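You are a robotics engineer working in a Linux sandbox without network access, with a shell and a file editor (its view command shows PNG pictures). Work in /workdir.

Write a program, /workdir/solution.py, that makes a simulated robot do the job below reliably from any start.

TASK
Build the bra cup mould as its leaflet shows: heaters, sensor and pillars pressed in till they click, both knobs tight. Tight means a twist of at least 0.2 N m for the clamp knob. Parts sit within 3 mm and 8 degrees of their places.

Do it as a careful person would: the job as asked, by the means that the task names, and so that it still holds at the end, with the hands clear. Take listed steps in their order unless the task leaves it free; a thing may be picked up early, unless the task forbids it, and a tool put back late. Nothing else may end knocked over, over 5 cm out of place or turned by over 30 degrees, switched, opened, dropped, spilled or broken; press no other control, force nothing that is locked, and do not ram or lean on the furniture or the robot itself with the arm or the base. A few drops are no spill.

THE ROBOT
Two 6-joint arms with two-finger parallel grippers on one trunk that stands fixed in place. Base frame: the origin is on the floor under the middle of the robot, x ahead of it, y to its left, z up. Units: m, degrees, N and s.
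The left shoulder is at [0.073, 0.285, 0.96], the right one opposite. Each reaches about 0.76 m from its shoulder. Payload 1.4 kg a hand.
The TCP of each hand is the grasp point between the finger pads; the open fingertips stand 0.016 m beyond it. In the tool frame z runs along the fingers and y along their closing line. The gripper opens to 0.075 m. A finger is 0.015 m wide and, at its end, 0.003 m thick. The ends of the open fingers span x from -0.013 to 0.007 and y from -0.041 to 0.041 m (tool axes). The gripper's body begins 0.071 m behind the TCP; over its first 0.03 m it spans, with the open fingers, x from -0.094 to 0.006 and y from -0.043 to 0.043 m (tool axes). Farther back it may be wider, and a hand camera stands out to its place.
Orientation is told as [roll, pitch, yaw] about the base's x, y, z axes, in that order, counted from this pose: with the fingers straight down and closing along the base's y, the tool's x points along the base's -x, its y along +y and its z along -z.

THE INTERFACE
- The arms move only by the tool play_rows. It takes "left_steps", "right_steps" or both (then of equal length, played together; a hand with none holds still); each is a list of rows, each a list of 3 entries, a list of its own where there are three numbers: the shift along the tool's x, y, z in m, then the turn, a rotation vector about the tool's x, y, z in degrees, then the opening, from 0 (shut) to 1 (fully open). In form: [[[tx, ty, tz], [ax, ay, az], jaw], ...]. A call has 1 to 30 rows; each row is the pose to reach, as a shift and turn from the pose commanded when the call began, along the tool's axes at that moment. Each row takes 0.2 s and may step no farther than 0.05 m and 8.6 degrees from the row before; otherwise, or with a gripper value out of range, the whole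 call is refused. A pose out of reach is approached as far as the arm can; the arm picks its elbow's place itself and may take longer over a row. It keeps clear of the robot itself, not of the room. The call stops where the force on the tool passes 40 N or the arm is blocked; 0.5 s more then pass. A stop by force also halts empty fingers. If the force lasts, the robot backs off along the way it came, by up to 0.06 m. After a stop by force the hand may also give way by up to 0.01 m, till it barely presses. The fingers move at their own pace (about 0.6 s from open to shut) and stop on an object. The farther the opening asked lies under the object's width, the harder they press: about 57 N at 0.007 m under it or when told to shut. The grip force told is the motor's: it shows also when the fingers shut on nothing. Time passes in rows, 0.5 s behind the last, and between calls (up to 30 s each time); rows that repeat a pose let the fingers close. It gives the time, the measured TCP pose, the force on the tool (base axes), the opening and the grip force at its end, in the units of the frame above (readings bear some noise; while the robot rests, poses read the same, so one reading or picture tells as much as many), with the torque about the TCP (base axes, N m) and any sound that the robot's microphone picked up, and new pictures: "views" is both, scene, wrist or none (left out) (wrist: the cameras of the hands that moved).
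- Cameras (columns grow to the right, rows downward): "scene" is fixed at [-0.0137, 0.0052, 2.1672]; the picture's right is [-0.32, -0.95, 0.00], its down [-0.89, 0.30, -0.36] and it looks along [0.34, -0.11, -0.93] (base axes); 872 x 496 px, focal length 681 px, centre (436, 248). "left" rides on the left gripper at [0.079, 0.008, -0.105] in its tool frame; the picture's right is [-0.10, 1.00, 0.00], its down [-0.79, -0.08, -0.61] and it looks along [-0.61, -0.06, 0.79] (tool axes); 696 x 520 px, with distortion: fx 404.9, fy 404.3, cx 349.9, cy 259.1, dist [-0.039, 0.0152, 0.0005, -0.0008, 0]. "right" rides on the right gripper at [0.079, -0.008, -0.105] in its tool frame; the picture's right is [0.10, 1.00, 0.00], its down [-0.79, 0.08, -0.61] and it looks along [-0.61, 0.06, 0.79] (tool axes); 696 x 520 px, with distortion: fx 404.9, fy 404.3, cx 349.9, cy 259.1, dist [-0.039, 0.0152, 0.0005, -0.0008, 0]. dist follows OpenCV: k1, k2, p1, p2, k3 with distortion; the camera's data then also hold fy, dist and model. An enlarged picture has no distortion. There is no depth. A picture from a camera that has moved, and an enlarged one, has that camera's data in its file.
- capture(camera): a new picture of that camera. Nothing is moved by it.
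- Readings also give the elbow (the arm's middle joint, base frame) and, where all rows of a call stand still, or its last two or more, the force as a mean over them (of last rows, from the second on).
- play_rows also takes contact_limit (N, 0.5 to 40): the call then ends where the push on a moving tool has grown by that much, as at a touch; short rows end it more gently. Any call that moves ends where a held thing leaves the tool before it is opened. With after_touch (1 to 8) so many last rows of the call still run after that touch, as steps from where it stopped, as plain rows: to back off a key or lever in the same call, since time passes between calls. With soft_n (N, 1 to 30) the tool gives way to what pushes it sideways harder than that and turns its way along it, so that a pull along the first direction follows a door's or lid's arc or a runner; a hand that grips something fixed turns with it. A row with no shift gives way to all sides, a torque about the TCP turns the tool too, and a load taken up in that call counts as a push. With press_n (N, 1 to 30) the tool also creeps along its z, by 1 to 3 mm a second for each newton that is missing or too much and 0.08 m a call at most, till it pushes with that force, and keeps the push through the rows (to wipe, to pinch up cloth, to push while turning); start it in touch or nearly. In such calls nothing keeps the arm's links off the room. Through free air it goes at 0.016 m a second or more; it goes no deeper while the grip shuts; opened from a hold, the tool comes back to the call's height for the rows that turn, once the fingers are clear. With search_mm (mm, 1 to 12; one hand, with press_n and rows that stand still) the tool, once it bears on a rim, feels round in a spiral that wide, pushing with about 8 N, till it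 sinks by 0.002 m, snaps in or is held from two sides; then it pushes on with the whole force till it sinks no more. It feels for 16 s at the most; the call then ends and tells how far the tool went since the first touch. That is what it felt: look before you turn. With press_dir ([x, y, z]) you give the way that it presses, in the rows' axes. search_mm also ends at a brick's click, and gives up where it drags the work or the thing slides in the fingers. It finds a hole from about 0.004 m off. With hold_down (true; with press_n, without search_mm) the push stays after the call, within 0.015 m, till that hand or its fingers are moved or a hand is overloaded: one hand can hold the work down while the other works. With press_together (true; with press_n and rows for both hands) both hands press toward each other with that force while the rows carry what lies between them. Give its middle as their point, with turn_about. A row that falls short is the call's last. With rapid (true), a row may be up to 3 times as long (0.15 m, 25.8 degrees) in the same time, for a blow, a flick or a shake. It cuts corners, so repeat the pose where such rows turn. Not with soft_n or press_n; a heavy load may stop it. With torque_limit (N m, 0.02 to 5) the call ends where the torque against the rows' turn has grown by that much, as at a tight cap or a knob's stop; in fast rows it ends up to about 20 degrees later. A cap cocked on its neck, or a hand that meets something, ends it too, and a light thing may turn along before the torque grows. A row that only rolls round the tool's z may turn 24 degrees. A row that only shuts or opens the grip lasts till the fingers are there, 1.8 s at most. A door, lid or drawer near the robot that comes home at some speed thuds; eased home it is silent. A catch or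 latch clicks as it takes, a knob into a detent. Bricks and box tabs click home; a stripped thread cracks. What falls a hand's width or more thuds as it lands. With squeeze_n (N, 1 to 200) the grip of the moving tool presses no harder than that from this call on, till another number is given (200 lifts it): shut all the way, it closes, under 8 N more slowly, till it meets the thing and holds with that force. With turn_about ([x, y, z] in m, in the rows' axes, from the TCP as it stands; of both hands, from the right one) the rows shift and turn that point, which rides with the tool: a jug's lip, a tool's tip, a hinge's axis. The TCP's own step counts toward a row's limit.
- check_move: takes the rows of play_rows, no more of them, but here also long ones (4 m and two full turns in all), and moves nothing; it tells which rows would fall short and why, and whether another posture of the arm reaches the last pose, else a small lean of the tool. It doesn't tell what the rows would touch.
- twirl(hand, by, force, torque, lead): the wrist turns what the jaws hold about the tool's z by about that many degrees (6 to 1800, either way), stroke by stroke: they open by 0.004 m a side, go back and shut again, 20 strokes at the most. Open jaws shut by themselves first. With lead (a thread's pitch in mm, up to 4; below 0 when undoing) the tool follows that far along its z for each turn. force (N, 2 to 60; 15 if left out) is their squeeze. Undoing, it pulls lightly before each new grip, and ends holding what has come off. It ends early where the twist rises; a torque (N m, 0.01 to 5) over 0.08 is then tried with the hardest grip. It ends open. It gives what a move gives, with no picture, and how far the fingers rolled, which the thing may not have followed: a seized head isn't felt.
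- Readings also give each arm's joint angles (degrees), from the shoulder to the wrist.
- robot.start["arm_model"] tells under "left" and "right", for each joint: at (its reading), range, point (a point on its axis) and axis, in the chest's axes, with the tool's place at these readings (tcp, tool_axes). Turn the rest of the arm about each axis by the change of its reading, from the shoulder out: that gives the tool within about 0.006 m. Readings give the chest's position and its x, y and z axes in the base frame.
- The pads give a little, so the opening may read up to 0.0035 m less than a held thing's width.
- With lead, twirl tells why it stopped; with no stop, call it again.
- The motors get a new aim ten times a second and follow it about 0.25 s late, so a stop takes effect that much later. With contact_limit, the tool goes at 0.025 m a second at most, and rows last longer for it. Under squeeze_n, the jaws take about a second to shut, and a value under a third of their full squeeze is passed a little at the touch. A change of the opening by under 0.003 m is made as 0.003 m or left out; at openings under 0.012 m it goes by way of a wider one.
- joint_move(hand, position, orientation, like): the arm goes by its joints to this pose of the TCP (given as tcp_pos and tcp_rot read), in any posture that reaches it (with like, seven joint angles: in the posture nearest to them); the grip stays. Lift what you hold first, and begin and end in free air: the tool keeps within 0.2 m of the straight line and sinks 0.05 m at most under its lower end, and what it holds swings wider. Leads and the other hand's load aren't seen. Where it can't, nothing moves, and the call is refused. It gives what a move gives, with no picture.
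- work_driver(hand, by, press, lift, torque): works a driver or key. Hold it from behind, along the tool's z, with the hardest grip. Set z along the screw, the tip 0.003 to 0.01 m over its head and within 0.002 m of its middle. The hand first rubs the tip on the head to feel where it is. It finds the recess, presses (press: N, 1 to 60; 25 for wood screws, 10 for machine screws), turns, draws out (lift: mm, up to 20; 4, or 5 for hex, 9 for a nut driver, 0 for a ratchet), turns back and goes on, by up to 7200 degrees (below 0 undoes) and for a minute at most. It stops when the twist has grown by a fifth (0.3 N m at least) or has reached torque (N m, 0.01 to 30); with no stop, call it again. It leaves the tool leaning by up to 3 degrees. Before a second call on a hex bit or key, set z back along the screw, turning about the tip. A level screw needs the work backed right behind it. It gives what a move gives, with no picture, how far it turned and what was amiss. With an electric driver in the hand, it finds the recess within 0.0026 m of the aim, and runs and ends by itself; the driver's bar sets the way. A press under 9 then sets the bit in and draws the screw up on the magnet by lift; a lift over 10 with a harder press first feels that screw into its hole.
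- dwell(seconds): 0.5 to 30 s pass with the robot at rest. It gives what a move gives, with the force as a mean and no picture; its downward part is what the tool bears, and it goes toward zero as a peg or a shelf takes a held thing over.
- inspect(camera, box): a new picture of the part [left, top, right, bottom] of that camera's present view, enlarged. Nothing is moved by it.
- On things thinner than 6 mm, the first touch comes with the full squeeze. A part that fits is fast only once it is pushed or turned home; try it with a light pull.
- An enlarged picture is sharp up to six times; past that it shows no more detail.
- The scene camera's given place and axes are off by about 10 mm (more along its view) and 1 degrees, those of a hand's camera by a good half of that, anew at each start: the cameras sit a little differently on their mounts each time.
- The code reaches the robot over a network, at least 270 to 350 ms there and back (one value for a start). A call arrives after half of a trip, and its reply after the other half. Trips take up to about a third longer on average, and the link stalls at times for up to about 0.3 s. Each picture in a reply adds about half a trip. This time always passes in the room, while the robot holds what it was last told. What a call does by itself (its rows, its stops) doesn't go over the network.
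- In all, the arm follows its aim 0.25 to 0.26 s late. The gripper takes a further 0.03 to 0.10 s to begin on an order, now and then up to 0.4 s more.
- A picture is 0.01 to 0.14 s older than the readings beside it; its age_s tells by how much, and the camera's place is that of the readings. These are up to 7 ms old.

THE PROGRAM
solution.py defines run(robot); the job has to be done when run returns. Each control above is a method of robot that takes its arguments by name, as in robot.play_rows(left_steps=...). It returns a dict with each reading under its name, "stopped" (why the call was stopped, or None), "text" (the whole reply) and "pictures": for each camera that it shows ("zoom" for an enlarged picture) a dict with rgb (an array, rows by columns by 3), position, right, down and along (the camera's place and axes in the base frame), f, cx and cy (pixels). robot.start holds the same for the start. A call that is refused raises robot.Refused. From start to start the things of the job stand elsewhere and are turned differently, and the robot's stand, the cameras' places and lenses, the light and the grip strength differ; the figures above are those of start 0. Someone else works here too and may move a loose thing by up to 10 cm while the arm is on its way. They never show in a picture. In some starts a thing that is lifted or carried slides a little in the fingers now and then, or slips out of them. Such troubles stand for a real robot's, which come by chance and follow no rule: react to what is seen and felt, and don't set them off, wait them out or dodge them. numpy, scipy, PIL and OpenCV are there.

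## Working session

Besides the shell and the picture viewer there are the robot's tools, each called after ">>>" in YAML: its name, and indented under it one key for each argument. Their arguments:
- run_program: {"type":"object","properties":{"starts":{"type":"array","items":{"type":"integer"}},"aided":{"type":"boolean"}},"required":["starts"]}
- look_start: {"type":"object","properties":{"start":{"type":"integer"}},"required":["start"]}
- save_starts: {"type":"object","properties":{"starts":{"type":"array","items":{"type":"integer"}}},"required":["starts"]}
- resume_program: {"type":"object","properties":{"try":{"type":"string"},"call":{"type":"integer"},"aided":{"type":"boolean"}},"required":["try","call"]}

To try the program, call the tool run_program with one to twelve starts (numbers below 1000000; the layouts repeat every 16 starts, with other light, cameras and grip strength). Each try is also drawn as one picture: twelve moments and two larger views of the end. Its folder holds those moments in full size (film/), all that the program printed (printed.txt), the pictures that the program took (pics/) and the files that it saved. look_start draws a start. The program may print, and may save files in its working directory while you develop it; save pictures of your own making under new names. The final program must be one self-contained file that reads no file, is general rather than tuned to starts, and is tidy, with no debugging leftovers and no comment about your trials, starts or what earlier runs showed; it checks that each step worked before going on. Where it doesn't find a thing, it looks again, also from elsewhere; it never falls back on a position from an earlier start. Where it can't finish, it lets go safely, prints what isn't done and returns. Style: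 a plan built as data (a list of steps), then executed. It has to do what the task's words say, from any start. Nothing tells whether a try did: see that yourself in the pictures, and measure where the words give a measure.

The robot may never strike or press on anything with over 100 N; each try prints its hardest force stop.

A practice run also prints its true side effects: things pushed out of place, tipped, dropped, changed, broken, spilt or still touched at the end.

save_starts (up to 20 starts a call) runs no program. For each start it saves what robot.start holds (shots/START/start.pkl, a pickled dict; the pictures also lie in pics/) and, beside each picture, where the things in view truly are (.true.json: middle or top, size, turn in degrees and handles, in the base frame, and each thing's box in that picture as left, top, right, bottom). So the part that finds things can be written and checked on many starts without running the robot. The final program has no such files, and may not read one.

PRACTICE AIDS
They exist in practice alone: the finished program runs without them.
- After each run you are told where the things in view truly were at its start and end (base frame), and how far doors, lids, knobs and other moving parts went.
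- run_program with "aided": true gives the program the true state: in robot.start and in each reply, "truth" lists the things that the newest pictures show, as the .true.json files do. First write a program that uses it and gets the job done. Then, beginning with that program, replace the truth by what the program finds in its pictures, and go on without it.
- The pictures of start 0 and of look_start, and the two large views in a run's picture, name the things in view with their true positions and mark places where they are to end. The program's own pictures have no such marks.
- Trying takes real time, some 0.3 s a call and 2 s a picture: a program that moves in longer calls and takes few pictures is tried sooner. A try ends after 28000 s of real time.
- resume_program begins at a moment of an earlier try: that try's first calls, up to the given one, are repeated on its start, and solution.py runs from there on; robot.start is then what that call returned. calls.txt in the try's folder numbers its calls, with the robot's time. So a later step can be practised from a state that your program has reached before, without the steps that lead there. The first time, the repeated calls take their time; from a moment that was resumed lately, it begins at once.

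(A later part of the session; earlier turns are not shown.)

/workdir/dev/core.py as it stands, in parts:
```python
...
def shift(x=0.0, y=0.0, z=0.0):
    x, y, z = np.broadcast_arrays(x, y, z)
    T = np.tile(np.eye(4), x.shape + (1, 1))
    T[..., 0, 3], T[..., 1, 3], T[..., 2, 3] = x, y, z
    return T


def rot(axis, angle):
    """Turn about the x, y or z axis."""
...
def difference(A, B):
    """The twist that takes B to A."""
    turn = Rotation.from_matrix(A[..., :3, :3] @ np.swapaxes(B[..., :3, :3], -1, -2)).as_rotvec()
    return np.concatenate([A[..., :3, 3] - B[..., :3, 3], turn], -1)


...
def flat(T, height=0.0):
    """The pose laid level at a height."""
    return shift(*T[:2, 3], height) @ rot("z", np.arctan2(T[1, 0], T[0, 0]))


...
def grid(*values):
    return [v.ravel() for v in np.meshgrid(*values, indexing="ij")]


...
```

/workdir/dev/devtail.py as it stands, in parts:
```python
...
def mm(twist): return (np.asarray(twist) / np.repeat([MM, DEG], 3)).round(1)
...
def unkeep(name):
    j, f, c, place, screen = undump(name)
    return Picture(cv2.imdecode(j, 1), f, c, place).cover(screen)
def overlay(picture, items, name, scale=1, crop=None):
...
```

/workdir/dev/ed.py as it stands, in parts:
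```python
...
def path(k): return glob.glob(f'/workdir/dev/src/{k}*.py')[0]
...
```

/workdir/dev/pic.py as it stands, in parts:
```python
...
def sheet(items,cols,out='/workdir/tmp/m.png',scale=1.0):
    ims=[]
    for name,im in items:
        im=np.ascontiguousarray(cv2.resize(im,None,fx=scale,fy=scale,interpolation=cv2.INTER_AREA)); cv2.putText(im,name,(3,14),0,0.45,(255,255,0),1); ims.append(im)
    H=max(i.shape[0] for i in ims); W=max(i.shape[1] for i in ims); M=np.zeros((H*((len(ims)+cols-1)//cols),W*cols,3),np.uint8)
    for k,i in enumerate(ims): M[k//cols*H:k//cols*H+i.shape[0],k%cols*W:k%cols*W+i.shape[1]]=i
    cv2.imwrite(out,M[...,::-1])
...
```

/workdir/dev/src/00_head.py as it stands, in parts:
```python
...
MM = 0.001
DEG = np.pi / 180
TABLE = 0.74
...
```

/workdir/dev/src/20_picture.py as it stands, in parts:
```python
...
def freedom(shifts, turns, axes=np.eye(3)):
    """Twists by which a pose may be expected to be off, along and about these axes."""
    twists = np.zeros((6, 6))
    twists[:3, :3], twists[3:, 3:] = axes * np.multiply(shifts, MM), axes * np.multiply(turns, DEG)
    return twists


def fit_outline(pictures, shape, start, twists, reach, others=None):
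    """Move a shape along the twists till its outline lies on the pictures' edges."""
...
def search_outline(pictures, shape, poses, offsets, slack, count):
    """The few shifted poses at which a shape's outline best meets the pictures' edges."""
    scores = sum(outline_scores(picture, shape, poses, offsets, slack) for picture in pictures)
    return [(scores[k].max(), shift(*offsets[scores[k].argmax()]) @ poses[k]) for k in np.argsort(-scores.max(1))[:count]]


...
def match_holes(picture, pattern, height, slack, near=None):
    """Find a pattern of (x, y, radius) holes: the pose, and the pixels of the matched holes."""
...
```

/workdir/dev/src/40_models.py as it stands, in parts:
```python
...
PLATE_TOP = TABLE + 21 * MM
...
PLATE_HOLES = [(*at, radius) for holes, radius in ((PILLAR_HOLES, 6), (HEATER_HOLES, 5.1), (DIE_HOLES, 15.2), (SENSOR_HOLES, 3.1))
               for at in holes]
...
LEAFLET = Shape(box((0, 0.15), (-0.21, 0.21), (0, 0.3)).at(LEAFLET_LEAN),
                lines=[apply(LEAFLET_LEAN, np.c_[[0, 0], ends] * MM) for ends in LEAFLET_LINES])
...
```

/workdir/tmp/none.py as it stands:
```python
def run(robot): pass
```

```bash
cd /workdir && cat dev/src/60_bench.py; cat dev/devtail.py dev/explib.py dev/exp9.py dev/build.py dev/x.sh dev/ed.py dev/ov.py dev/pic.py
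```

```text
# ------------------------------------------------------------------ the bench


class Bench:
    """What is known of the work table, and how the arms move over it and look at it."""

    def __init__(self, robot):
        self.arms = [Arm(robot, side) for side in ("right", "left")]
        self.mould = self.first_place = self.leaflet = None
        self.fixtures = Solids()
        self.unknown = box((0.22, 1.2), (-1.0, 0.7), (TABLE, 0.85))
        self.things = []
        self.spots = self.bare = None
        self.table_tones = {arm.side: [] for arm in self.arms}
        self.last_pictures = {}
        self.chance = np.random.default_rng(0)

    def loose(self, kind):
        return [thing for thing in self.things if thing.kind is kind and not thing.done]

    def guests(self, host):
        return [thing for thing in self.things if thing.host is host]

    def solids(self, without=()):
        """Everything on the table."""
        return sum((thing.solids for thing in self.things if thing not in without and not self.holder(thing)), self.fixtures)

    def holder(self, thing):
        return next((arm for arm in self.arms if arm.held is thing), None)

    def other(self, arm):
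        return self.arms[arm is self.arms[0]]

    def obstacles(self, arm, without=()):
        """All but the table top that this arm has to keep off."""
        return TRUNK + FOLDED_ARM.at(self.other(arm).given_base) + self.unknown + self.solids(without)

    def on_table(self, points, margin=0.0):
        x, y = apply(inverse(self.leaflet), points)[:, 0], apply(inverse(self.first_place), points)[:, 1]
        return (x > TABLE_FRONT + margin) & (x < TABLE_REAR - margin) & (y > -0.68 + margin) & (y < 0.5 - margin)

    def set_pose(self, thing, T):
        """Note a thing's pose; what sits in it goes along."""
        for guest in self.guests(thing):
            guest.pose = T @ inverse(thing.pose) @ guest.pose
        thing.pose = T

    def shape_of(self, host):
        shape = host.kind.shape
        for guest in self.guests(host):
            shape = shape.plus(guest.kind.shape, (inverse(host.pose) @ guest.pose)[:3, 3])
        return shape

    # ---- moving

    def travel(self, arm, goal, opening=None):
        """Take an arm through free air to some joint angles, with the other one folded."""
        other = self.other(arm)
        if goal is not FOLDED and np.abs(other.joints - FOLDED).max() > 8 * DEG:
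            self.travel(other, FOLDED)
        if arm.lost:
            arm.resync()
        opening = arm.opening if opening is None else opening
        balls = hand_balls(arm, max(arm.width, opening))
        if arm.held:
            load = skin(arm.held.kind.shape.solids.at(inverse(arm.grasp.pose)), max(9 * MM, arm.held.kind.size / 6))
            balls = np.r_[balls, np.c_[load, np.zeros(len(load))]]
        path = route(arm, arm.joints, goal, self.obstacles(arm), balls)
        if path is None:
            raise Trouble(f"the {arm.side} arm finds no free way")
        arm.opening = opening
        arm.follow(path)

    def look(self, arm, box=None):
        picture = arm.look(box)
        picture.cover(hand_solids(arm.width).at(arm.tool))
        keep(picture, f"p{arm.robot.n}")  # dev
        return picture

    # ---- calibrating on the plate

    def see_plate(self, picture, slack):
        """The plate's pose as its holes show in this picture, or None."""
        holes = np.multiply(PLATE_HOLES, MM)
        T, matched = match_holes(picture, holes, PLATE_TOP, slack, self.mould.pose if self.mould else None)
        if len(matched) < 5:
            return None
        points = np.c_[holes[list(matched), :2], np.zeros(len(matched))]
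        pixels, twists = np.array(list(matched.values())), freedom([30] * 3, [5] * 3)
        amounts = least_squares(lambda a: np.r_[(picture.project(apply(moved(T, twists @ a), points)) - pixels).ravel(), a],
                                np.zeros(6), loss="soft_l1").x
        fit = fit_outline([picture], PLATE.shape, moved(T, twists @ amounts), freedom([5] * 3, [1.5] * 3), 3 * MM)
        return fit.pose if fit.support > 0.55 else None

    def find_plate(self, arm):
        for x, y in ((0.52, -0.07), (0.45, -0.2), (0.62, -0.1), (0.45, 0.05)) * 2:
            q = viewpoints(arm, [(x, y, PLATE_TOP)], (0.38, 0.44), (15, 45), self.obstacles(arm), self.chance)
            if len(q):
                self.travel(arm, q[np.abs(q - arm.joints).sum(1).argmin()])
                picture = self.look(arm)
                T = self.see_plate(picture, 0.2)
                if T is not None:
                    self.mould = Thing(PLATE, flat(T, PLATE_TOP), done=True)
                    self.things.append(self.mould)
                    arm.calibrate(self.mould.pose @ inverse(T) @ picture.place)
                    self.centre_on(arm)
                    return
        raise Trouble("the plate is not in sight")

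    def centre_on(self, arm):
        """Shift and turn the world frame so that this arm's base lies where the robot tells it."""
        change = flat(arm.given_base) @ inverse(flat(arm.base @ rot("z", arm.errors[6])))
        self.mould.pose = change @ self.mould.pose
        arm.views = [(joints, change @ place) for joints, place in arm.views]
        arm.calibrate(arm.views.pop()[1])
        self.fixtures = (NEIGHBOURS + WIDE_LEAFLET).at(self.mould.pose)

    def calibrate(self, arm, count=9):
        """Look at the plate from postures that differ much and fit the arm's errors; give the pictures."""
        taken, pictures = [arm.joints], []
        for attempt in range(2 * count):
            nearest = 0.36 - 0.035 * min(len(arm.views), 3)
            for farther in (0.0, 0.05, 0.1, 0.2):
                q = viewpoints(arm, [self.mould.middle], (nearest, nearest + 0.04 + farther), (0, 50 + 100 * farther),
                               self.obstacles(arm), self.chance)
                if len(q) > 20:
                    break
            if not len(q):
                break
            novelty = np.linalg.norm((q[:, None] - taken) * [2, 1, 1, 1, 1, 0.5], axis=2).min(1)
            steep = -(arm.base @ forward(q) @ arm.mount)[:, 2, 2]
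            taken.append(q[np.argmax(novelty if arm.views else steep - 0.3 * np.abs(q[:, 4]) + attempt * novelty)])
            self.travel(arm, taken[-1])
            picture = self.look(arm)
            T = self.see_plate(picture, 0.2 if len(arm.views) < 3 else 0.06)
            log(arm.side, attempt, None if T is None else mm(difference(T, self.mould.pose)))  # dev
            if T is not None:
                arm.calibrate(self.mould.pose @ inverse(T) @ picture.place)
                pictures.append(picture)
                if arm is self.arms[0]:
                    self.centre_on(arm)
            if len(arm.views) >= count:
                break
        if len(pictures) < 5:
            raise Trouble(f"the {arm.side} camera does not make out the plate")
        self.last_pictures[arm.side] = pictures[-1]
        return [Picture(p.rgb, p.f, p.centre, place).cover(p.screen.at(place @ inverse(p.place)))
                for p, (_, place) in zip(pictures, arm.views[-len(pictures):])]

    def find_leaflet(self, pictures):
        """Place the leaflet, and by it the table's edges."""
        offsets = np.stack(grid(np.arange(-0.05, 0.051, 0.003), np.arange(-0.08, 0.081, 0.004), [0.0]), 1)
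        _, T = search_outline(pictures, LEAFLET, [flat(self.mould.pose, TABLE) @ shift(0.148)], offsets, 3 * MM, 1)[0]
        fit = fit_outline(pictures, LEAFLET, T, freedom([3, 3, 1], [0.1, 1, 0.3]), 4 * MM)
        log("leaflet", fit.support, fit.count, mm(difference(fit.pose, self.mould.pose)))  # dev
        self.leaflet, self.first_place = flat(fit.pose, TABLE), self.mould.pose
        self.fixtures = NEIGHBOURS.at(self.mould.pose)
        self.fixtures += LEAFLET.solids.at(self.leaflet) if fit.support > 0.35 else WIDE_LEAFLET.at(self.mould.pose)
        spots = np.stack(grid(np.arange(0.1, 1.1, 0.015), np.arange(-1.0, 0.7, 0.015), [TABLE]), 1)
        self.spots = spots[self.on_table(spots, -0.03) & (self.fixtures.distance(spots) > 0.005)]
        self.bare = np.zeros(len(self.spots))

    # ---- finding the parts

    def sight(self, picture, eye, axes):
        """How well a camera like this picture's would show each spot of the table from a place."""
        rays = self.spots + 0.015 * Z - eye
        length = np.linalg.norm(rays, axis=1)
        pixels = picture.project(picture.eye + rays @ axes @ picture.place[:3, :3].T)
        return (picture.sees(pixels) * picture.sample(picture.open_view, pixels[None])[0]
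                * np.clip((-rays[:, 2] / length - 0.35) / 0.35, 0, 1) * np.clip((0.6 - length) / 0.17, 0, 1))

    def scan(self, need, least):
        """Pictures from the places that show most of the spots that need a look."""
        need = need * (self.solids().distance(self.spots + 0.01 * Z) > 0)
        arm = max(self.arms, key=lambda arm: np.abs(arm.joints - FOLDED).max())
        for _ in range(24):
            options = []
            for hand in (arm, self.other(arm)) if need.max() > 0.3 else ():
                q = viewpoints(hand, self.spots[need > 0.3], (0.3, 0.45), (0, 48), self.obstacles(hand), self.chance)
                for joints, camera in zip(q, hand.base @ forward(q) @ hand.mount):
                    gain = np.minimum(need, self.sight(self.last_pictures[hand.side], camera[:3, 3], camera[:3, :3])).sum()
                    options.append((gain / (1 + 0.08 * np.abs(joints - hand.joints).sum() + 0.6 * (hand is not arm)), hand, joints))
            if not options or max(option[0] for option in options) < least:
                return
            _, arm, joints = max(options, key=lambda option: option[0])
            self.travel(arm, joints, FULL_OPENING)
            picture = self.look(arm)
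            shown = self.sight(picture, picture.eye, picture.place[:3, :3])
            hidden = self.solids().hide(self.spots + 0.01 * Z, picture.eye)
            need = np.maximum(0, need - shown * np.where(hidden, 0.4, 1.0))
            self.note_table(picture, arm, (shown > 0) & ~hidden)
            yield picture, arm

    def note_table(self, picture, arm, shown):
        """Learn the table's colour, and which of its spots are bare."""
        tones = picture.sample(picture.tone, picture.project(self.spots)[None])[0]
        self.table_tones[arm.side].extend(tones[shown & self.on_table(self.spots, 0.02) & (np.ptp(tones, axis=1) < 0.35)])
        hue = np.ptp(tones - np.median(self.table_tones[arm.side], 0), axis=1)
        self.bare += shown * np.where(hue < 0.12, 1.0, -1.0)

    def detect(self, picture, arm, kind, level=TABLE):
        """Note the things of a kind that a picture shows on a level."""
        others = self.solids(self.loose(kind) + (self.loose(DIE_RACK) if kind is DIE else self.loose(DIE) * (kind is DIE_RACK)))
        points = seeds(picture, kind, level, np.median(self.table_tones[arm.side], 0))
        points = points[self.on_table(points, -0.04) & (others.distance(points) > 2 * MM)]
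        points = points[~others.hide(points, picture.eye)]
        if level > TABLE:
            points = points[others.distance(points * [1, 1, 0] + level * Z) < 2 * MM]
        for fit in sightings(picture, kind, level, points[:15] if kind.tint and kind is not DIE else points, others):
            thing = Thing(kind, fit.pose, fit.merit)
            hull = np.r_[skin(thing.solids), [thing.middle]]
            twins = [twin for twin in self.loose(kind) if twin.solids.distance(hull).min() < -1.5 * MM
                     or np.linalg.norm(twin.middle - thing.middle) < 0.7 * kind.size]
            if (fit.support > 0.55 and fit.count > 20 and np.mean(others.distance(hull) < -3 * MM) < 0.02
                    and all(twin.merit < fit.merit and not twin.host for twin in twins)):
                self.things = [other for other in self.things if other not in twins] + [thing]

    def missing(self, kind):
        return kind.count - sum(thing.kind is kind and (thing.done or thing.merit > SURE) for thing in self.things)

    def survey(self):
        """Look over the whole table, and again while something is missing."""
        kinds = (RACK, FRAME, DIE, DIE_RACK, SPRING, KNOB, SENSOR, HEATER)
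        for again in range(3):
            need = np.ones(len(self.spots))
            views = list(self.scan(need, 6 + 10 * again))
            for kind in kinds:
                for picture, arm in views if self.missing(kind) > 0 else ():
                    self.detect(picture, arm, kind)
                found = sorted(self.loose(kind), key=lambda thing: -thing.merit)
                self.things = [thing for thing in self.things if thing not in found[kind.count + kind.round:]]
                if found and not kind.round:
                    found[0].pose = refit([p for p, _ in views], kind, found[0].pose, self.solids(found)).pose
                if kind is RACK and found and not self.guests(found[0]):
                    self.things += [Thing(PILLAR, place.pose, 2 * SURE, found[0]) for place in self.seats(found[0], PILLAR)]
            log("survey", len(views), [(t.kind.name, round(t.merit, 2), (t.middle / MM).round()) for t in self.things])  # dev
            if all(self.missing(kind) <= 0 for kind in kinds if kind is not DIE_RACK):
                break
        self.unknown = Solids()

    def search(self, kind, near):
        """Look for a thing that is not where it was: first round that place, then all over."""
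        distance = np.linalg.norm(self.spots[:, :2] - near[:2], axis=1)
        for need, least in ((1.0 * (distance < 0.15), 2), (np.ones(len(distance)), 8), (1.0 * (distance < 0.25), 2)):
            for picture, arm in self.scan(need, least):
                for level in (TABLE, PLATE_TOP):
                    self.detect(picture, arm, kind, level)
                    if self.missing(kind) <= 0:
                        return

    def seats(self, host, kind):
        """The host's seats for a kind that are still free."""
        places, height, depth = SEATS[host.kind, kind]
        seats = [Place(host.pose @ shift(x * MM, y * MM, height * MM), depth * MM, host) for x, y in places]
        return [seat for seat in seats if all(np.linalg.norm((thing.pose - seat.pose)[:2, 3]) > 0.01 or self.holder(thing)
                                              for thing in self.things if thing.kind is kind)]
# ---- development aids (never in the final program)
import pickle, os, time, sys, traceback
np.set_printoptions(precision=2, suppress=True, linewidth=200)
def watchdog(seconds):
    import threading, signal
    def bark():
        time.sleep(seconds); print('WATCHDOG', flush=True); os.kill(os.getpid(), signal.SIGINT); time.sleep(10); os._exit(3)
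    threading.Thread(target=bark, daemon=True).start()
class Tap:
    """counts and logs calls"""
    def __init__(s, robot, n=0):
        s.robot, s.n, s.start, s.Refused = robot, n, robot.start, robot.Refused
        s.truth = robot.start.get('truth'); s.f = open('log.txt', 'a'); s.t0=time.time()
    def __getattr__(s, name):
        def call(**k):
            r = getattr(s.robot, name)(**k); s.n += 1
            if r.get('truth'): s.truth = r['truth']
            h = k.get('hand') or ('left' if 'left_steps' in k else 'right')
            if 'time' in r:
                extra = ' | '.join(l for l in r['text'].split('\n') if not l.startswith(('left_', 'right_', 'chest', 'time', 'stops so far', 'truth')) and 'joints allow a turn' not in l)[:400]
                s.f.write(f"   #{s.n} t{r['time']} {name} {h[0]} n{len(k.get(h+'_steps',[]))} p{r[h+'_tcp_pos']} F{r[h+'_wrist_force']} w{r[h+'_width']} g{r[h+'_grasp_force']} {extra}\n")
            else: s.f.write(f"   #{s.n} {name} {k}\n")
            s.f.flush()
            return r
        return call
def log(*a):
    with open('log.txt', 'a') as f: print(*a, file=f)
def mm(twist): return (np.asarray(twist) / np.repeat([MM, DEG], 3)).round(1)
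class _P(pickle.Pickler):
    def persistent_id(s, o):
        if isinstance(o, Tap): return 'robot'
        if isinstance(o, type) and globals().get(o.__name__) is o and o.__module__==__name__: return 'g:' + o.__name__
        if type(o).__name__ == 'Kind': return 'g:' + next(k for k, v in globals().items() if v is o)
def dump(obj, name):
    with open(name, 'wb') as f: _P(f).dump(obj)
def undump(name, robot=None):
    class U(pickle.Unpickler):
        def persistent_load(s, i): return robot if i == 'robot' else globals()[i[2:]]
    return U(open(name, 'rb')).load()
def checkpoint(bench, tap):
    dump(bench, f'cp{tap.n}.pkl'); log('CHECKPOINT', tap.n)
def keep(picture, name):
    dump((cv2.imencode('.jpg', picture.rgb, [1, 96])[1], picture.f, picture.centre, picture.place, picture.screen), name + '.pic')
def unkeep(name):
    j, f, c, place, screen = undump(name)
    return Picture(cv2.imdecode(j, 1), f, c, place).cover(screen)
def overlay(picture, items, name, scale=1, crop=None):
    im = cv2.resize(picture.rgb, None, fx=scale, fy=scale, interpolation=cv2.INTER_CUBIC); allp=[]
    for shape, T in items:
        px = shape.trace(picture, T)[1]; allp.append(px)
        for u in px: cv2.circle(im, tuple(int(v) for v in ((u + 0.5) * scale - 0.5) * 8), 4, (0, 255, 0), -1, cv2.LINE_AA, 3)
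    if crop:
        c=np.concatenate(allp); c=((c.min(0)+c.max(0))/2*scale).astype(int); a=np.maximum(c-crop,0); im=im[a[1]:a[1]+2*crop,a[0]:a[0]+2*crop]
    cv2.imwrite(name, im[..., ::-1])
def resume(robot, n, run):
    tap = Tap(robot, n); B = undump(f'/workdir/runs/{run}/cp{n}.pkl', tap); return tap, B, B.arms[0], B.arms[1]
def run(robot):
    watchdog(1500)
    tap = Tap(robot); B = Bench(tap); R, L = B.arms
    for a in (R, L): a.resync()
    for a in (L, R): B.travel(a, FOLDED)
    B.find_plate(R)
    pics = B.calibrate(R) + B.calibrate(L)
    for a in B.arms: log(a.side, mm(a.errors[:6]), a.errors[6:12] / DEG, mm(a.errors[12:]))
    B.find_leaflet(pics)
    B.survey()
    for a in (L, R): B.travel(a, FOLDED)
    checkpoint(B, tap); print('checkpoint', tap.n, {k.name: B.missing(k) for k in PARTS + (RACK, DIE_RACK) if B.missing(k)}, 'cpu', round(time.process_time()))
import sys,glob
parts=[open(f).read().strip('\n') for f in sorted(glob.glob('/workdir/dev/src/*.py'))]
text='\n\n\n'.join(parts)+'\n'
open('/workdir/dev/core.py','w').write(text)
if len(sys.argv)>1: text+='\n\n'+open('/workdir/dev/devtail.py').read()+'\n\n'+open(sys.argv[1]).read()
open('/workdir/solution.py','w').write(text)
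print(len(text.splitlines()),'lines')
#!/bin/bash
cd /workdir && cat dev/explib.py dev/exp$1.py > tmp/e.py && python3 dev/build.py tmp/e.py && python3 -m py_compile solution.py && echo built
import glob
def path(k): return glob.glob(f'/workdir/dev/src/{k}*.py')[0]
def sub(k,a,b):
    f=path(k) if k[0].isdigit() else k; s=open(f).read(); assert s.count(a)>=1,(f,a); open(f,'w').write(s.replace(a,b))
def cut(k,a,b,new):
    """replace from the start of a up to (not including) b; b=None is the end"""
    f=path(k) if k[0].isdigit() else k; s=open(f).read(); i=s.index(a); j=s.index(b,i+1) if b else len(s); open(f,'w').write(s[:i]+new+s[j:])
import sys; sys.path[:0]=['/workdir/dev']
from data import *
def ocrop(p,shape,T,P,size,out=240,others=None):
    u=p.project(np.array(P)); h=size/p.pixel_size(np.array(P))/2; k=out/2/h
    im=crop(p,P,size,out); pts,px,n,sg=shape.trace(p,T,others)
    if len(px)<2: return im
    gap,st=p.edges(px,n,sg,2.0)
    for v,g,s in zip(px,gap,st): cv2.circle(im,tuple(int(x) for x in ((v-u)*k+out/2)*8),9,(0,255,0) if abs(g)<1 and s>0.6*EDGE else (255,0,0),-1,cv2.LINE_AA,3)
    return im
def best(pics,t):
    fits=[fit_outline([p],t.kind.shape,t.pose,slack_of(t.kind),3*MM) for p in pics]
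    k=int(np.argmax([f.merit for f in fits])); return pics[k],fits[k]
import sys; sys.path[:0]=['/workdir']
from solution import *
def sheet(items,cols,out='/workdir/tmp/m.png',scale=1.0):
    ims=[]
    for name,im in items:
        im=np.ascontiguousarray(cv2.resize(im,None,fx=scale,fy=scale,interpolation=cv2.INTER_AREA)); cv2.putText(im,name,(3,14),0,0.45,(255,255,0),1); ims.append(im)
    H=max(i.shape[0] for i in ims); W=max(i.shape[1] for i in ims); M=np.zeros((H*((len(ims)+cols-1)//cols),W*cols,3),np.uint8)
    for k,i in enumerate(ims): M[k//cols*H:k//cols*H+i.shape[0],k%cols*W:k%cols*W+i.shape[1]]=i
    cv2.imwrite(out,M[...,::-1])
if __name__=='__main__':
    sheet([(f.split('/')[-1],undump(f).rgb) for f in sys.argv[3:]],int(sys.argv[1]),scale=float(sys.argv[2]))
```

View /workdir/start0/pics/000_scene.png

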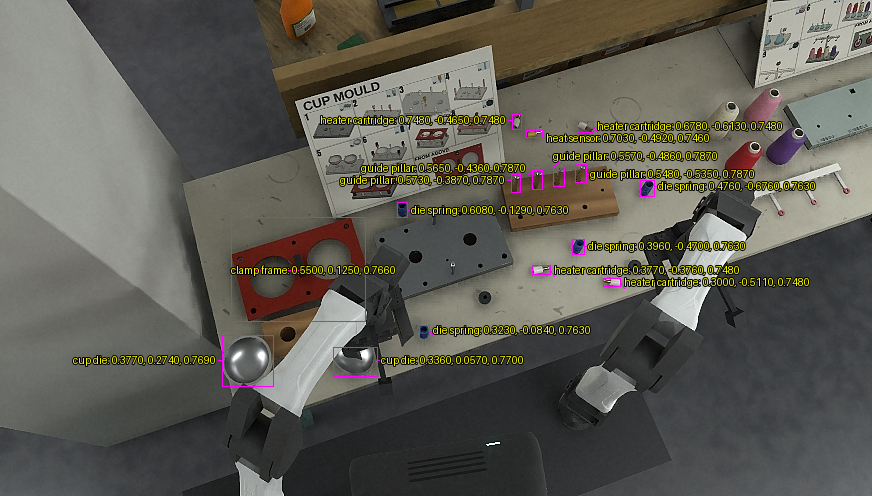

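```bash
cd /workdir && ls runs runs/020_start5 | head -80; tail -30 runs/020_start5/log.txt | cut -c1-260; tail -20 runs/020_start5/printed.txt; grep -v '^   #' runs/020_start9/log.txt | cut -c1-1200
```

```text
runs:
002_start0
003_start13
004_start13
005_start13
006_start11
007_start13
007_start29
007_start45
008_start13
008_start29
008_start45
009_start0
009_start1
009_start2
009_start3
009_start4
009_start5
009_start6
009_start7
010_start10
010_start11
010_start12
010_start13
010_start14
010_start15
010_start8
010_start9
011_start13
012_start13
013_start13
014_start13
015_start13
016_start13
017_start0
017_start1
017_start2
017_start3
017_start4
017_start5
017_start6
017_start7
018_start0
018_start10
018_start11
018_start12
018_start13
018_start14
018_start15
018_start3
018_start5
018_start6
018_start8
018_start9
019_start5
020_start5
020_start9

runs/020_start5:
calls.txt
film
film.png
log.txt
p10.pic
p13.pic
p16.pic
p19.pic
p23.pic
p26.pic
p29.pic
p31.pic
p35.pic
p39.pic
p42.pic
p44.pic
p47.pic
p50.pic
p53.pic
p56.pic
p58.pic
left 7 [ 0.5 -0.1  0.6 -0.1  0.   0. ]
   #57 t155.7 play_rows l n16 p[0.4677, -0.0869, 0.9536] F[-1.7, 0.7, 0.7] w0.075 g0.1 
   #58 capture {'camera': 'left'}
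left 8 [-0.3 -0.3 -0.1  0.1 -0.3 -0.1]
right [ 0.  -0.  -5.6  0.  -1.1  0. ] [0.   0.09 0.14 3.1  1.41 1.32] [-0.1 -1.3  0.2  0.2  0.4  0.1]
left [-7.5  0.2 -6.   0.3 -0.8 -0.1] [-0.31 -0.25 -0.28  0.75 -0.18 -2.58] [-4.4  0.2 -8.5  0.4  0.1 -0.1]
leaflet 0.295582152716696 1717 [154.  -10.8 -21.   -0.1   0.7   1.7]
   #59 t162.2 play_rows l n18 p[0.3567, 0.1577, 1.0129] F[1.4, -1.1, -0.2] w0.075 g0.1 
   #60 capture {'camera': 'left'}
   #61 t169.4 play_rows l n29 p[0.2572, 0.3054, 1.0796] F[0.0, 0.5, 1.2] w0.075 g0.0 
   #62 t174.5 play_rows r n21 p[0.2372, -0.5341, 0.9828] F[-2.2, 2.2, -1.7] w0.075 g0.0 
   #63 capture {'camera': 'right'}
   #64 t179.2 play_rows r n16 p[0.4319, -0.5807, 0.9625] F[-2.3, 0.4, -1.8] w0.075 g0.1 
   #65 t181.8 play_rows r n9 p[0.5387, -0.5238, 0.9506] F[-2.9, 0.1, -0.6] w0.075 g0.0 
   #66 capture {'camera': 'right'}
   #67 t186.9 play_rows r n18 p[0.4434, -0.1324, 0.9988] F[1.2, 0.6, 0.3] w0.075 g0.0 
   #68 t188.9 play_rows r n6 p[0.3582, -0.0642, 1.0148] F[1.3, 0.3, 0.6] w0.075 g0.1 
   #69 capture {'camera': 'right'}
   #70 t193.8 play_rows r n17 p[0.4895, -0.3755, 0.9977] F[-2.6, -0.3, -0.6] w0.075 g0.0 
   #71 capture {'camera': 'right'}
   #72 t198.2 play_rows r n15 p[0.552, -0.1265, 0.9481] F[-2.0, 0.1, -0.1] w0.075 g0.1 
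   #73 t201.3 play_rows r n11 p[0.5489, 0.0566, 0.9592] F[-0.8, -1.4, -0.1] w0.075 g0.0 
   #74 capture {'camera': 'right'}
   #75 t206.4 play_rows r n18 p[0.6459, -0.2084, 0.9898] F[-4.0, -0.4, -0.8] w0.075 g0.1 
   #76 t208.8 play_rows r n8 p[0.6696, -0.2895, 1.0262] F[-2.4, -0.9, -1.0] w0.075 g0.2 
   #77 capture {'camera': 'right'}
   #78 t214.1 play_rows r n19 p[0.5827, -0.5051, 0.9806] F[1.8, -0.6, 0.7] w0.075 g0.0 
   #79 capture {'camera': 'right'}
   #80 t218.9 play_rows r n17 p[0.3883, -0.3566, 1.0661] F[1.2, -1.2, 0.3] w0.075 g0.0 
   #81 t221.5 play_rows r n9 p[0.2677, -0.2954, 1.0883] F[0.6, -0.7, 0.8] w0.075 g0.3 
Traceback (most recent call last):
  File "solution.py", line 1527, in run
    B.survey()
    ~~~~~~~~^^
  File "solution.py", line 1323, in survey
    views = list(self.scan(need, 6 + 10 * again))
  File "solution.py", line 1283, in scan
    self.travel(arm, joints, FULL_OPENING)
    ~~~~~~~~~~~^^^^^^^^^^^^^^^^^^^^^^^^^^^
  File "solution.py", line 1166, in travel
    raise Trouble(f"the {arm.side} arm finds no free way")
<run_path>.Trouble: the left arm finds no free way
right 0 [15.3 -1.1  1.7 -0.6  1.4  0.8]
right 1 [ 3.6  9.8 -1.3  0.5  2.2 -0. ]
right 2 [-0.  -0.3  1.   0.2  0.2  0.1]
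right 3 [-3.1  0.1 -1.   0.  -0.2  0.2]
right 4 [-0.3  3.1 -0.4 -0.1  0.   0. ]
right 5 [ 0.   1.2  0.3 -0.  -0.  -0. ]
right 6 [-0.  -0.  -0.4 -0.2  0.  -0.1]
right 7 [ 0.7  0.7  0.3  0.  -0.1 -0.1]
left 0 [-7.9  6.1 10.3 -0.5 -0.5  1.4]
left 1 [-8.  -4.1 -4.   0.1  0.7 -0.1]
left 2 [ 1.8  1.2 -1.8 -0.4 -0.1 -0.4]
left 3 [ 1.   1.2  0.8 -0.1  0.5 -0.1]
left 4 [-0.2  0.1 -0.4 -0.  -0.2 -0.1]
left 5 [ 1.3 -0.8 -0.1  0.1 -0.1  0.1]
left 6 [ 1.4  2.7 -1.3  0.3 -0.2 -0. ]
left 7 [-2.1 -0.7 -0.3  0.   0.2 -0.1]
left 8 [ 0.2 -0.9 -0.2 -0.  -0.1 -0.1]
right [-0.  -0.  -5.   0.1 -1.3  0. ] [ 0.    0.38 -0.29 -1.17  0.88 -0.9 ] [-9.8 -2.8 14.3 -0.3  0.3  0. ]
left [12.  -0.2 -0.8  0.5 -1.2  0. ] [ 0.15  0.05  0.52 -0.08  1.59  0.75] [-3.1 -0.7  8.2  0.1 -0.2  0. ]
leaflet 0.8604452013121597 2385 [166.7   1.5 -16.8   0.3   0.2   0.3]
survey 16 [('plate', 0.0, array([ 596., -189.,  761.])), ('rack', np.float64(2.67), array([ 641., -480.,  762.])), ('pillar', 2.1, array([ 675., -380.,  788.])), ('pillar', 2.1, array([ 675., -430.,  787.])), ('pillar', 2.1, array([ 676., -480.,  787.])), ('pillar', 2.1, array([ 677., -530.,  786.])), ('frame', np.float64(3.3), array([645., 125., 758.])), ('die', np.float64(3.68), array([478.,  87., 782.])), ('die', np.float64(2.23), array([413., 238., 771.])), ('die rack', np.float64(2.24), array([483., 159., 757.])), ('spring', np.float64(2.47), array([ 429., -325.,  763.])), ('spring', np.float64(1.66), array([ 452., -505.,  763.])), ('spring', np.float64(1.6), array([ 771., -456.,  749.])), ('spring', np.float64(2.33), array([ 420., -662.,  763.])), ('knob', np.float64(2.81), array([ 445., -394.,  749.])), ('knob', np.float64(2.66), array([ 383., -509.,  749.])), ('sensor', np.float64(1.21), array([ 517., -489.,  746.])), ('heater', np.float64(2.18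), array([ 462., -466.,  748.])), ('heater', np.float64(1.61), array([ 523., -567.,  748.])), ('heater', np.float64(1.5), array([ 434., -594.,  748.])), ('heater', np.float64(1.49), array([ 727., -383.,  748.]))]
CHECKPOINT 112
```

```bash
cd /workdir && python3 dev/build.py tmp/none.py && cat > tmp/t.py <<'E'
import sys,glob; sys.path[:0]=['/workdir','/workdir/dev']
from pic import *
ns=sorted(int(f.split('/p')[-1][:-4]) for f in glob.glob('runs/020_start5/p*.pic'))
print(ns)
sheet([(str(n),unkeep(f'runs/020_start5/p{n}.pic').rgb) for n in ns[:18]],6,scale=0.3)
E
python3 tmp/t.py
```

```text
1516 lines
[7, 10, 13, 16, 19, 23, 26, 29, 31, 35, 39, 42, 44, 47, 50, 53, 56, 58, 60, 63, 66, 69, 71, 74, 77, 79]
```

View /workdir/tmp/m.png

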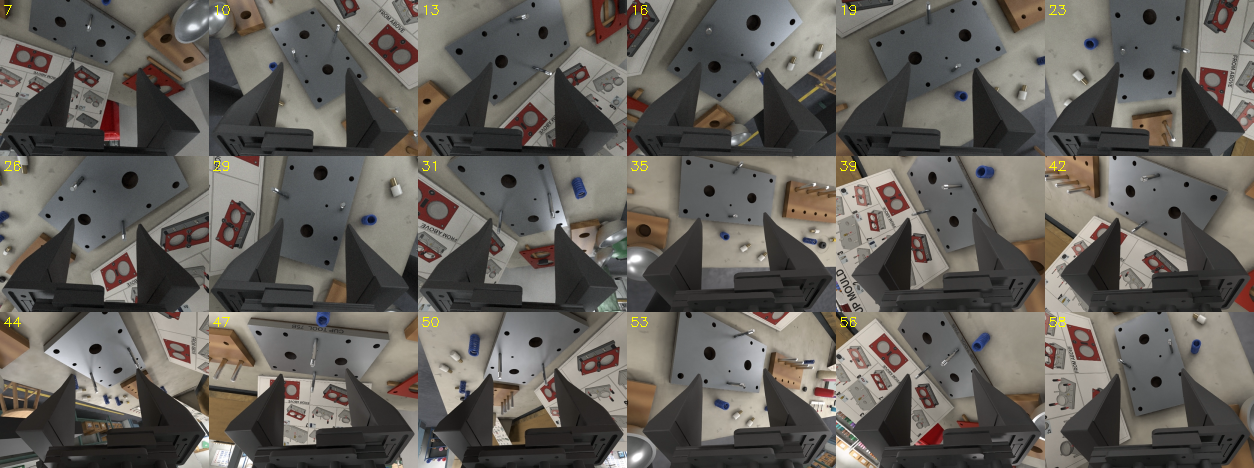

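```bash
cd /workdir && cat > tmp/t.py <<'E'
import sys,glob; sys.path[:0]=['/workdir','/workdir/dev']
from pic import *
ns=[10, 13, 16, 19, 23, 26, 29, 31,39, 42, 44, 47, 50, 53, 56, 58]
pics=[unkeep(f'runs/020_start5/p{n}.pic') for n in ns]
T,m=match_holes(pics[4],np.multiply(PLATE_HOLES,MM),PLATE_TOP,0.06); print(T[:3,3],np.arctan2(T[1,0],T[0,0])/DEG)
offsets = np.stack(grid(np.arange(-0.05, 0.051, 0.004), np.arange(-0.08, 0.081, 0.005), [0.0]), 1)
t=time.time()
res=search_outline(pics, LEAFLET, flat(T, TABLE) @ shift(0.148) @ rot('z',np.arange(-7,7.1,1)*DEG), offsets, 3 * MM, 3); print(time.time()-t)
for s,P in res:
    fit = fit_outline(pics, LEAFLET, P, freedom([3, 3, 1], [0.1, 1, 0.7]), 4 * MM); print(s,fit.support,mm(difference(fit.pose,T)))
E
python3 tmp/t.py
```

```text
[ 0.48 -0.19  0.76] -0.11505113614861674
2.1931376457214355
4.823373312704276 0.4572023750077625 [141.7 -15.3 -17.1   0.2   1.2   6.2]
4.761293741885326 0.4558738790865995 [141.6 -15.3 -17.5  -0.1  -0.3   6.6]
4.686318460758927 0.47579617179589506 [141.9 -15.2 -17.3   0.    0.9   6. ]
```

```bash
cd /workdir && cat >> tmp/t.py <<'E'
res=search_outline(pics, LEAFLET, flat(T, TABLE) @ shift(0.148) @ rot('z',np.arange(-14,14.1,1)*DEG), offsets, 3 * MM, 3)
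for s,P in res:
    fit = fit_outline(pics, LEAFLET, P, freedom([3, 3, 1], [0.1, 1, 0.7]), 4 * MM); print(s,fit.support,mm(difference(fit.pose,T)))
ims=[]
for k in (0,10,11):
    overlay(pics[k],[(LEAFLET,fit.pose)],'tmp/o.png'); ims.append((str(k),cv2.imread('tmp/o.png')[...,::-1]))
ims.append(('s',cv2.imread(glob.glob('shots/5/pics/*scene.png')[0])[...,::-1]))
sheet(ims,2,scale=0.75)
E
python3 tmp/t.py | tail -3
```

```text
4.823373312704276 0.4572023750077625 [141.7 -15.3 -17.1   0.2   1.2   6.2]
4.761293741885326 0.4558738790865995 [141.6 -15.3 -17.5  -0.1  -0.3   6.6]
4.686318460758927 0.47579617179589506 [141.9 -15.2 -17.3   0.    0.9   6. ]
```

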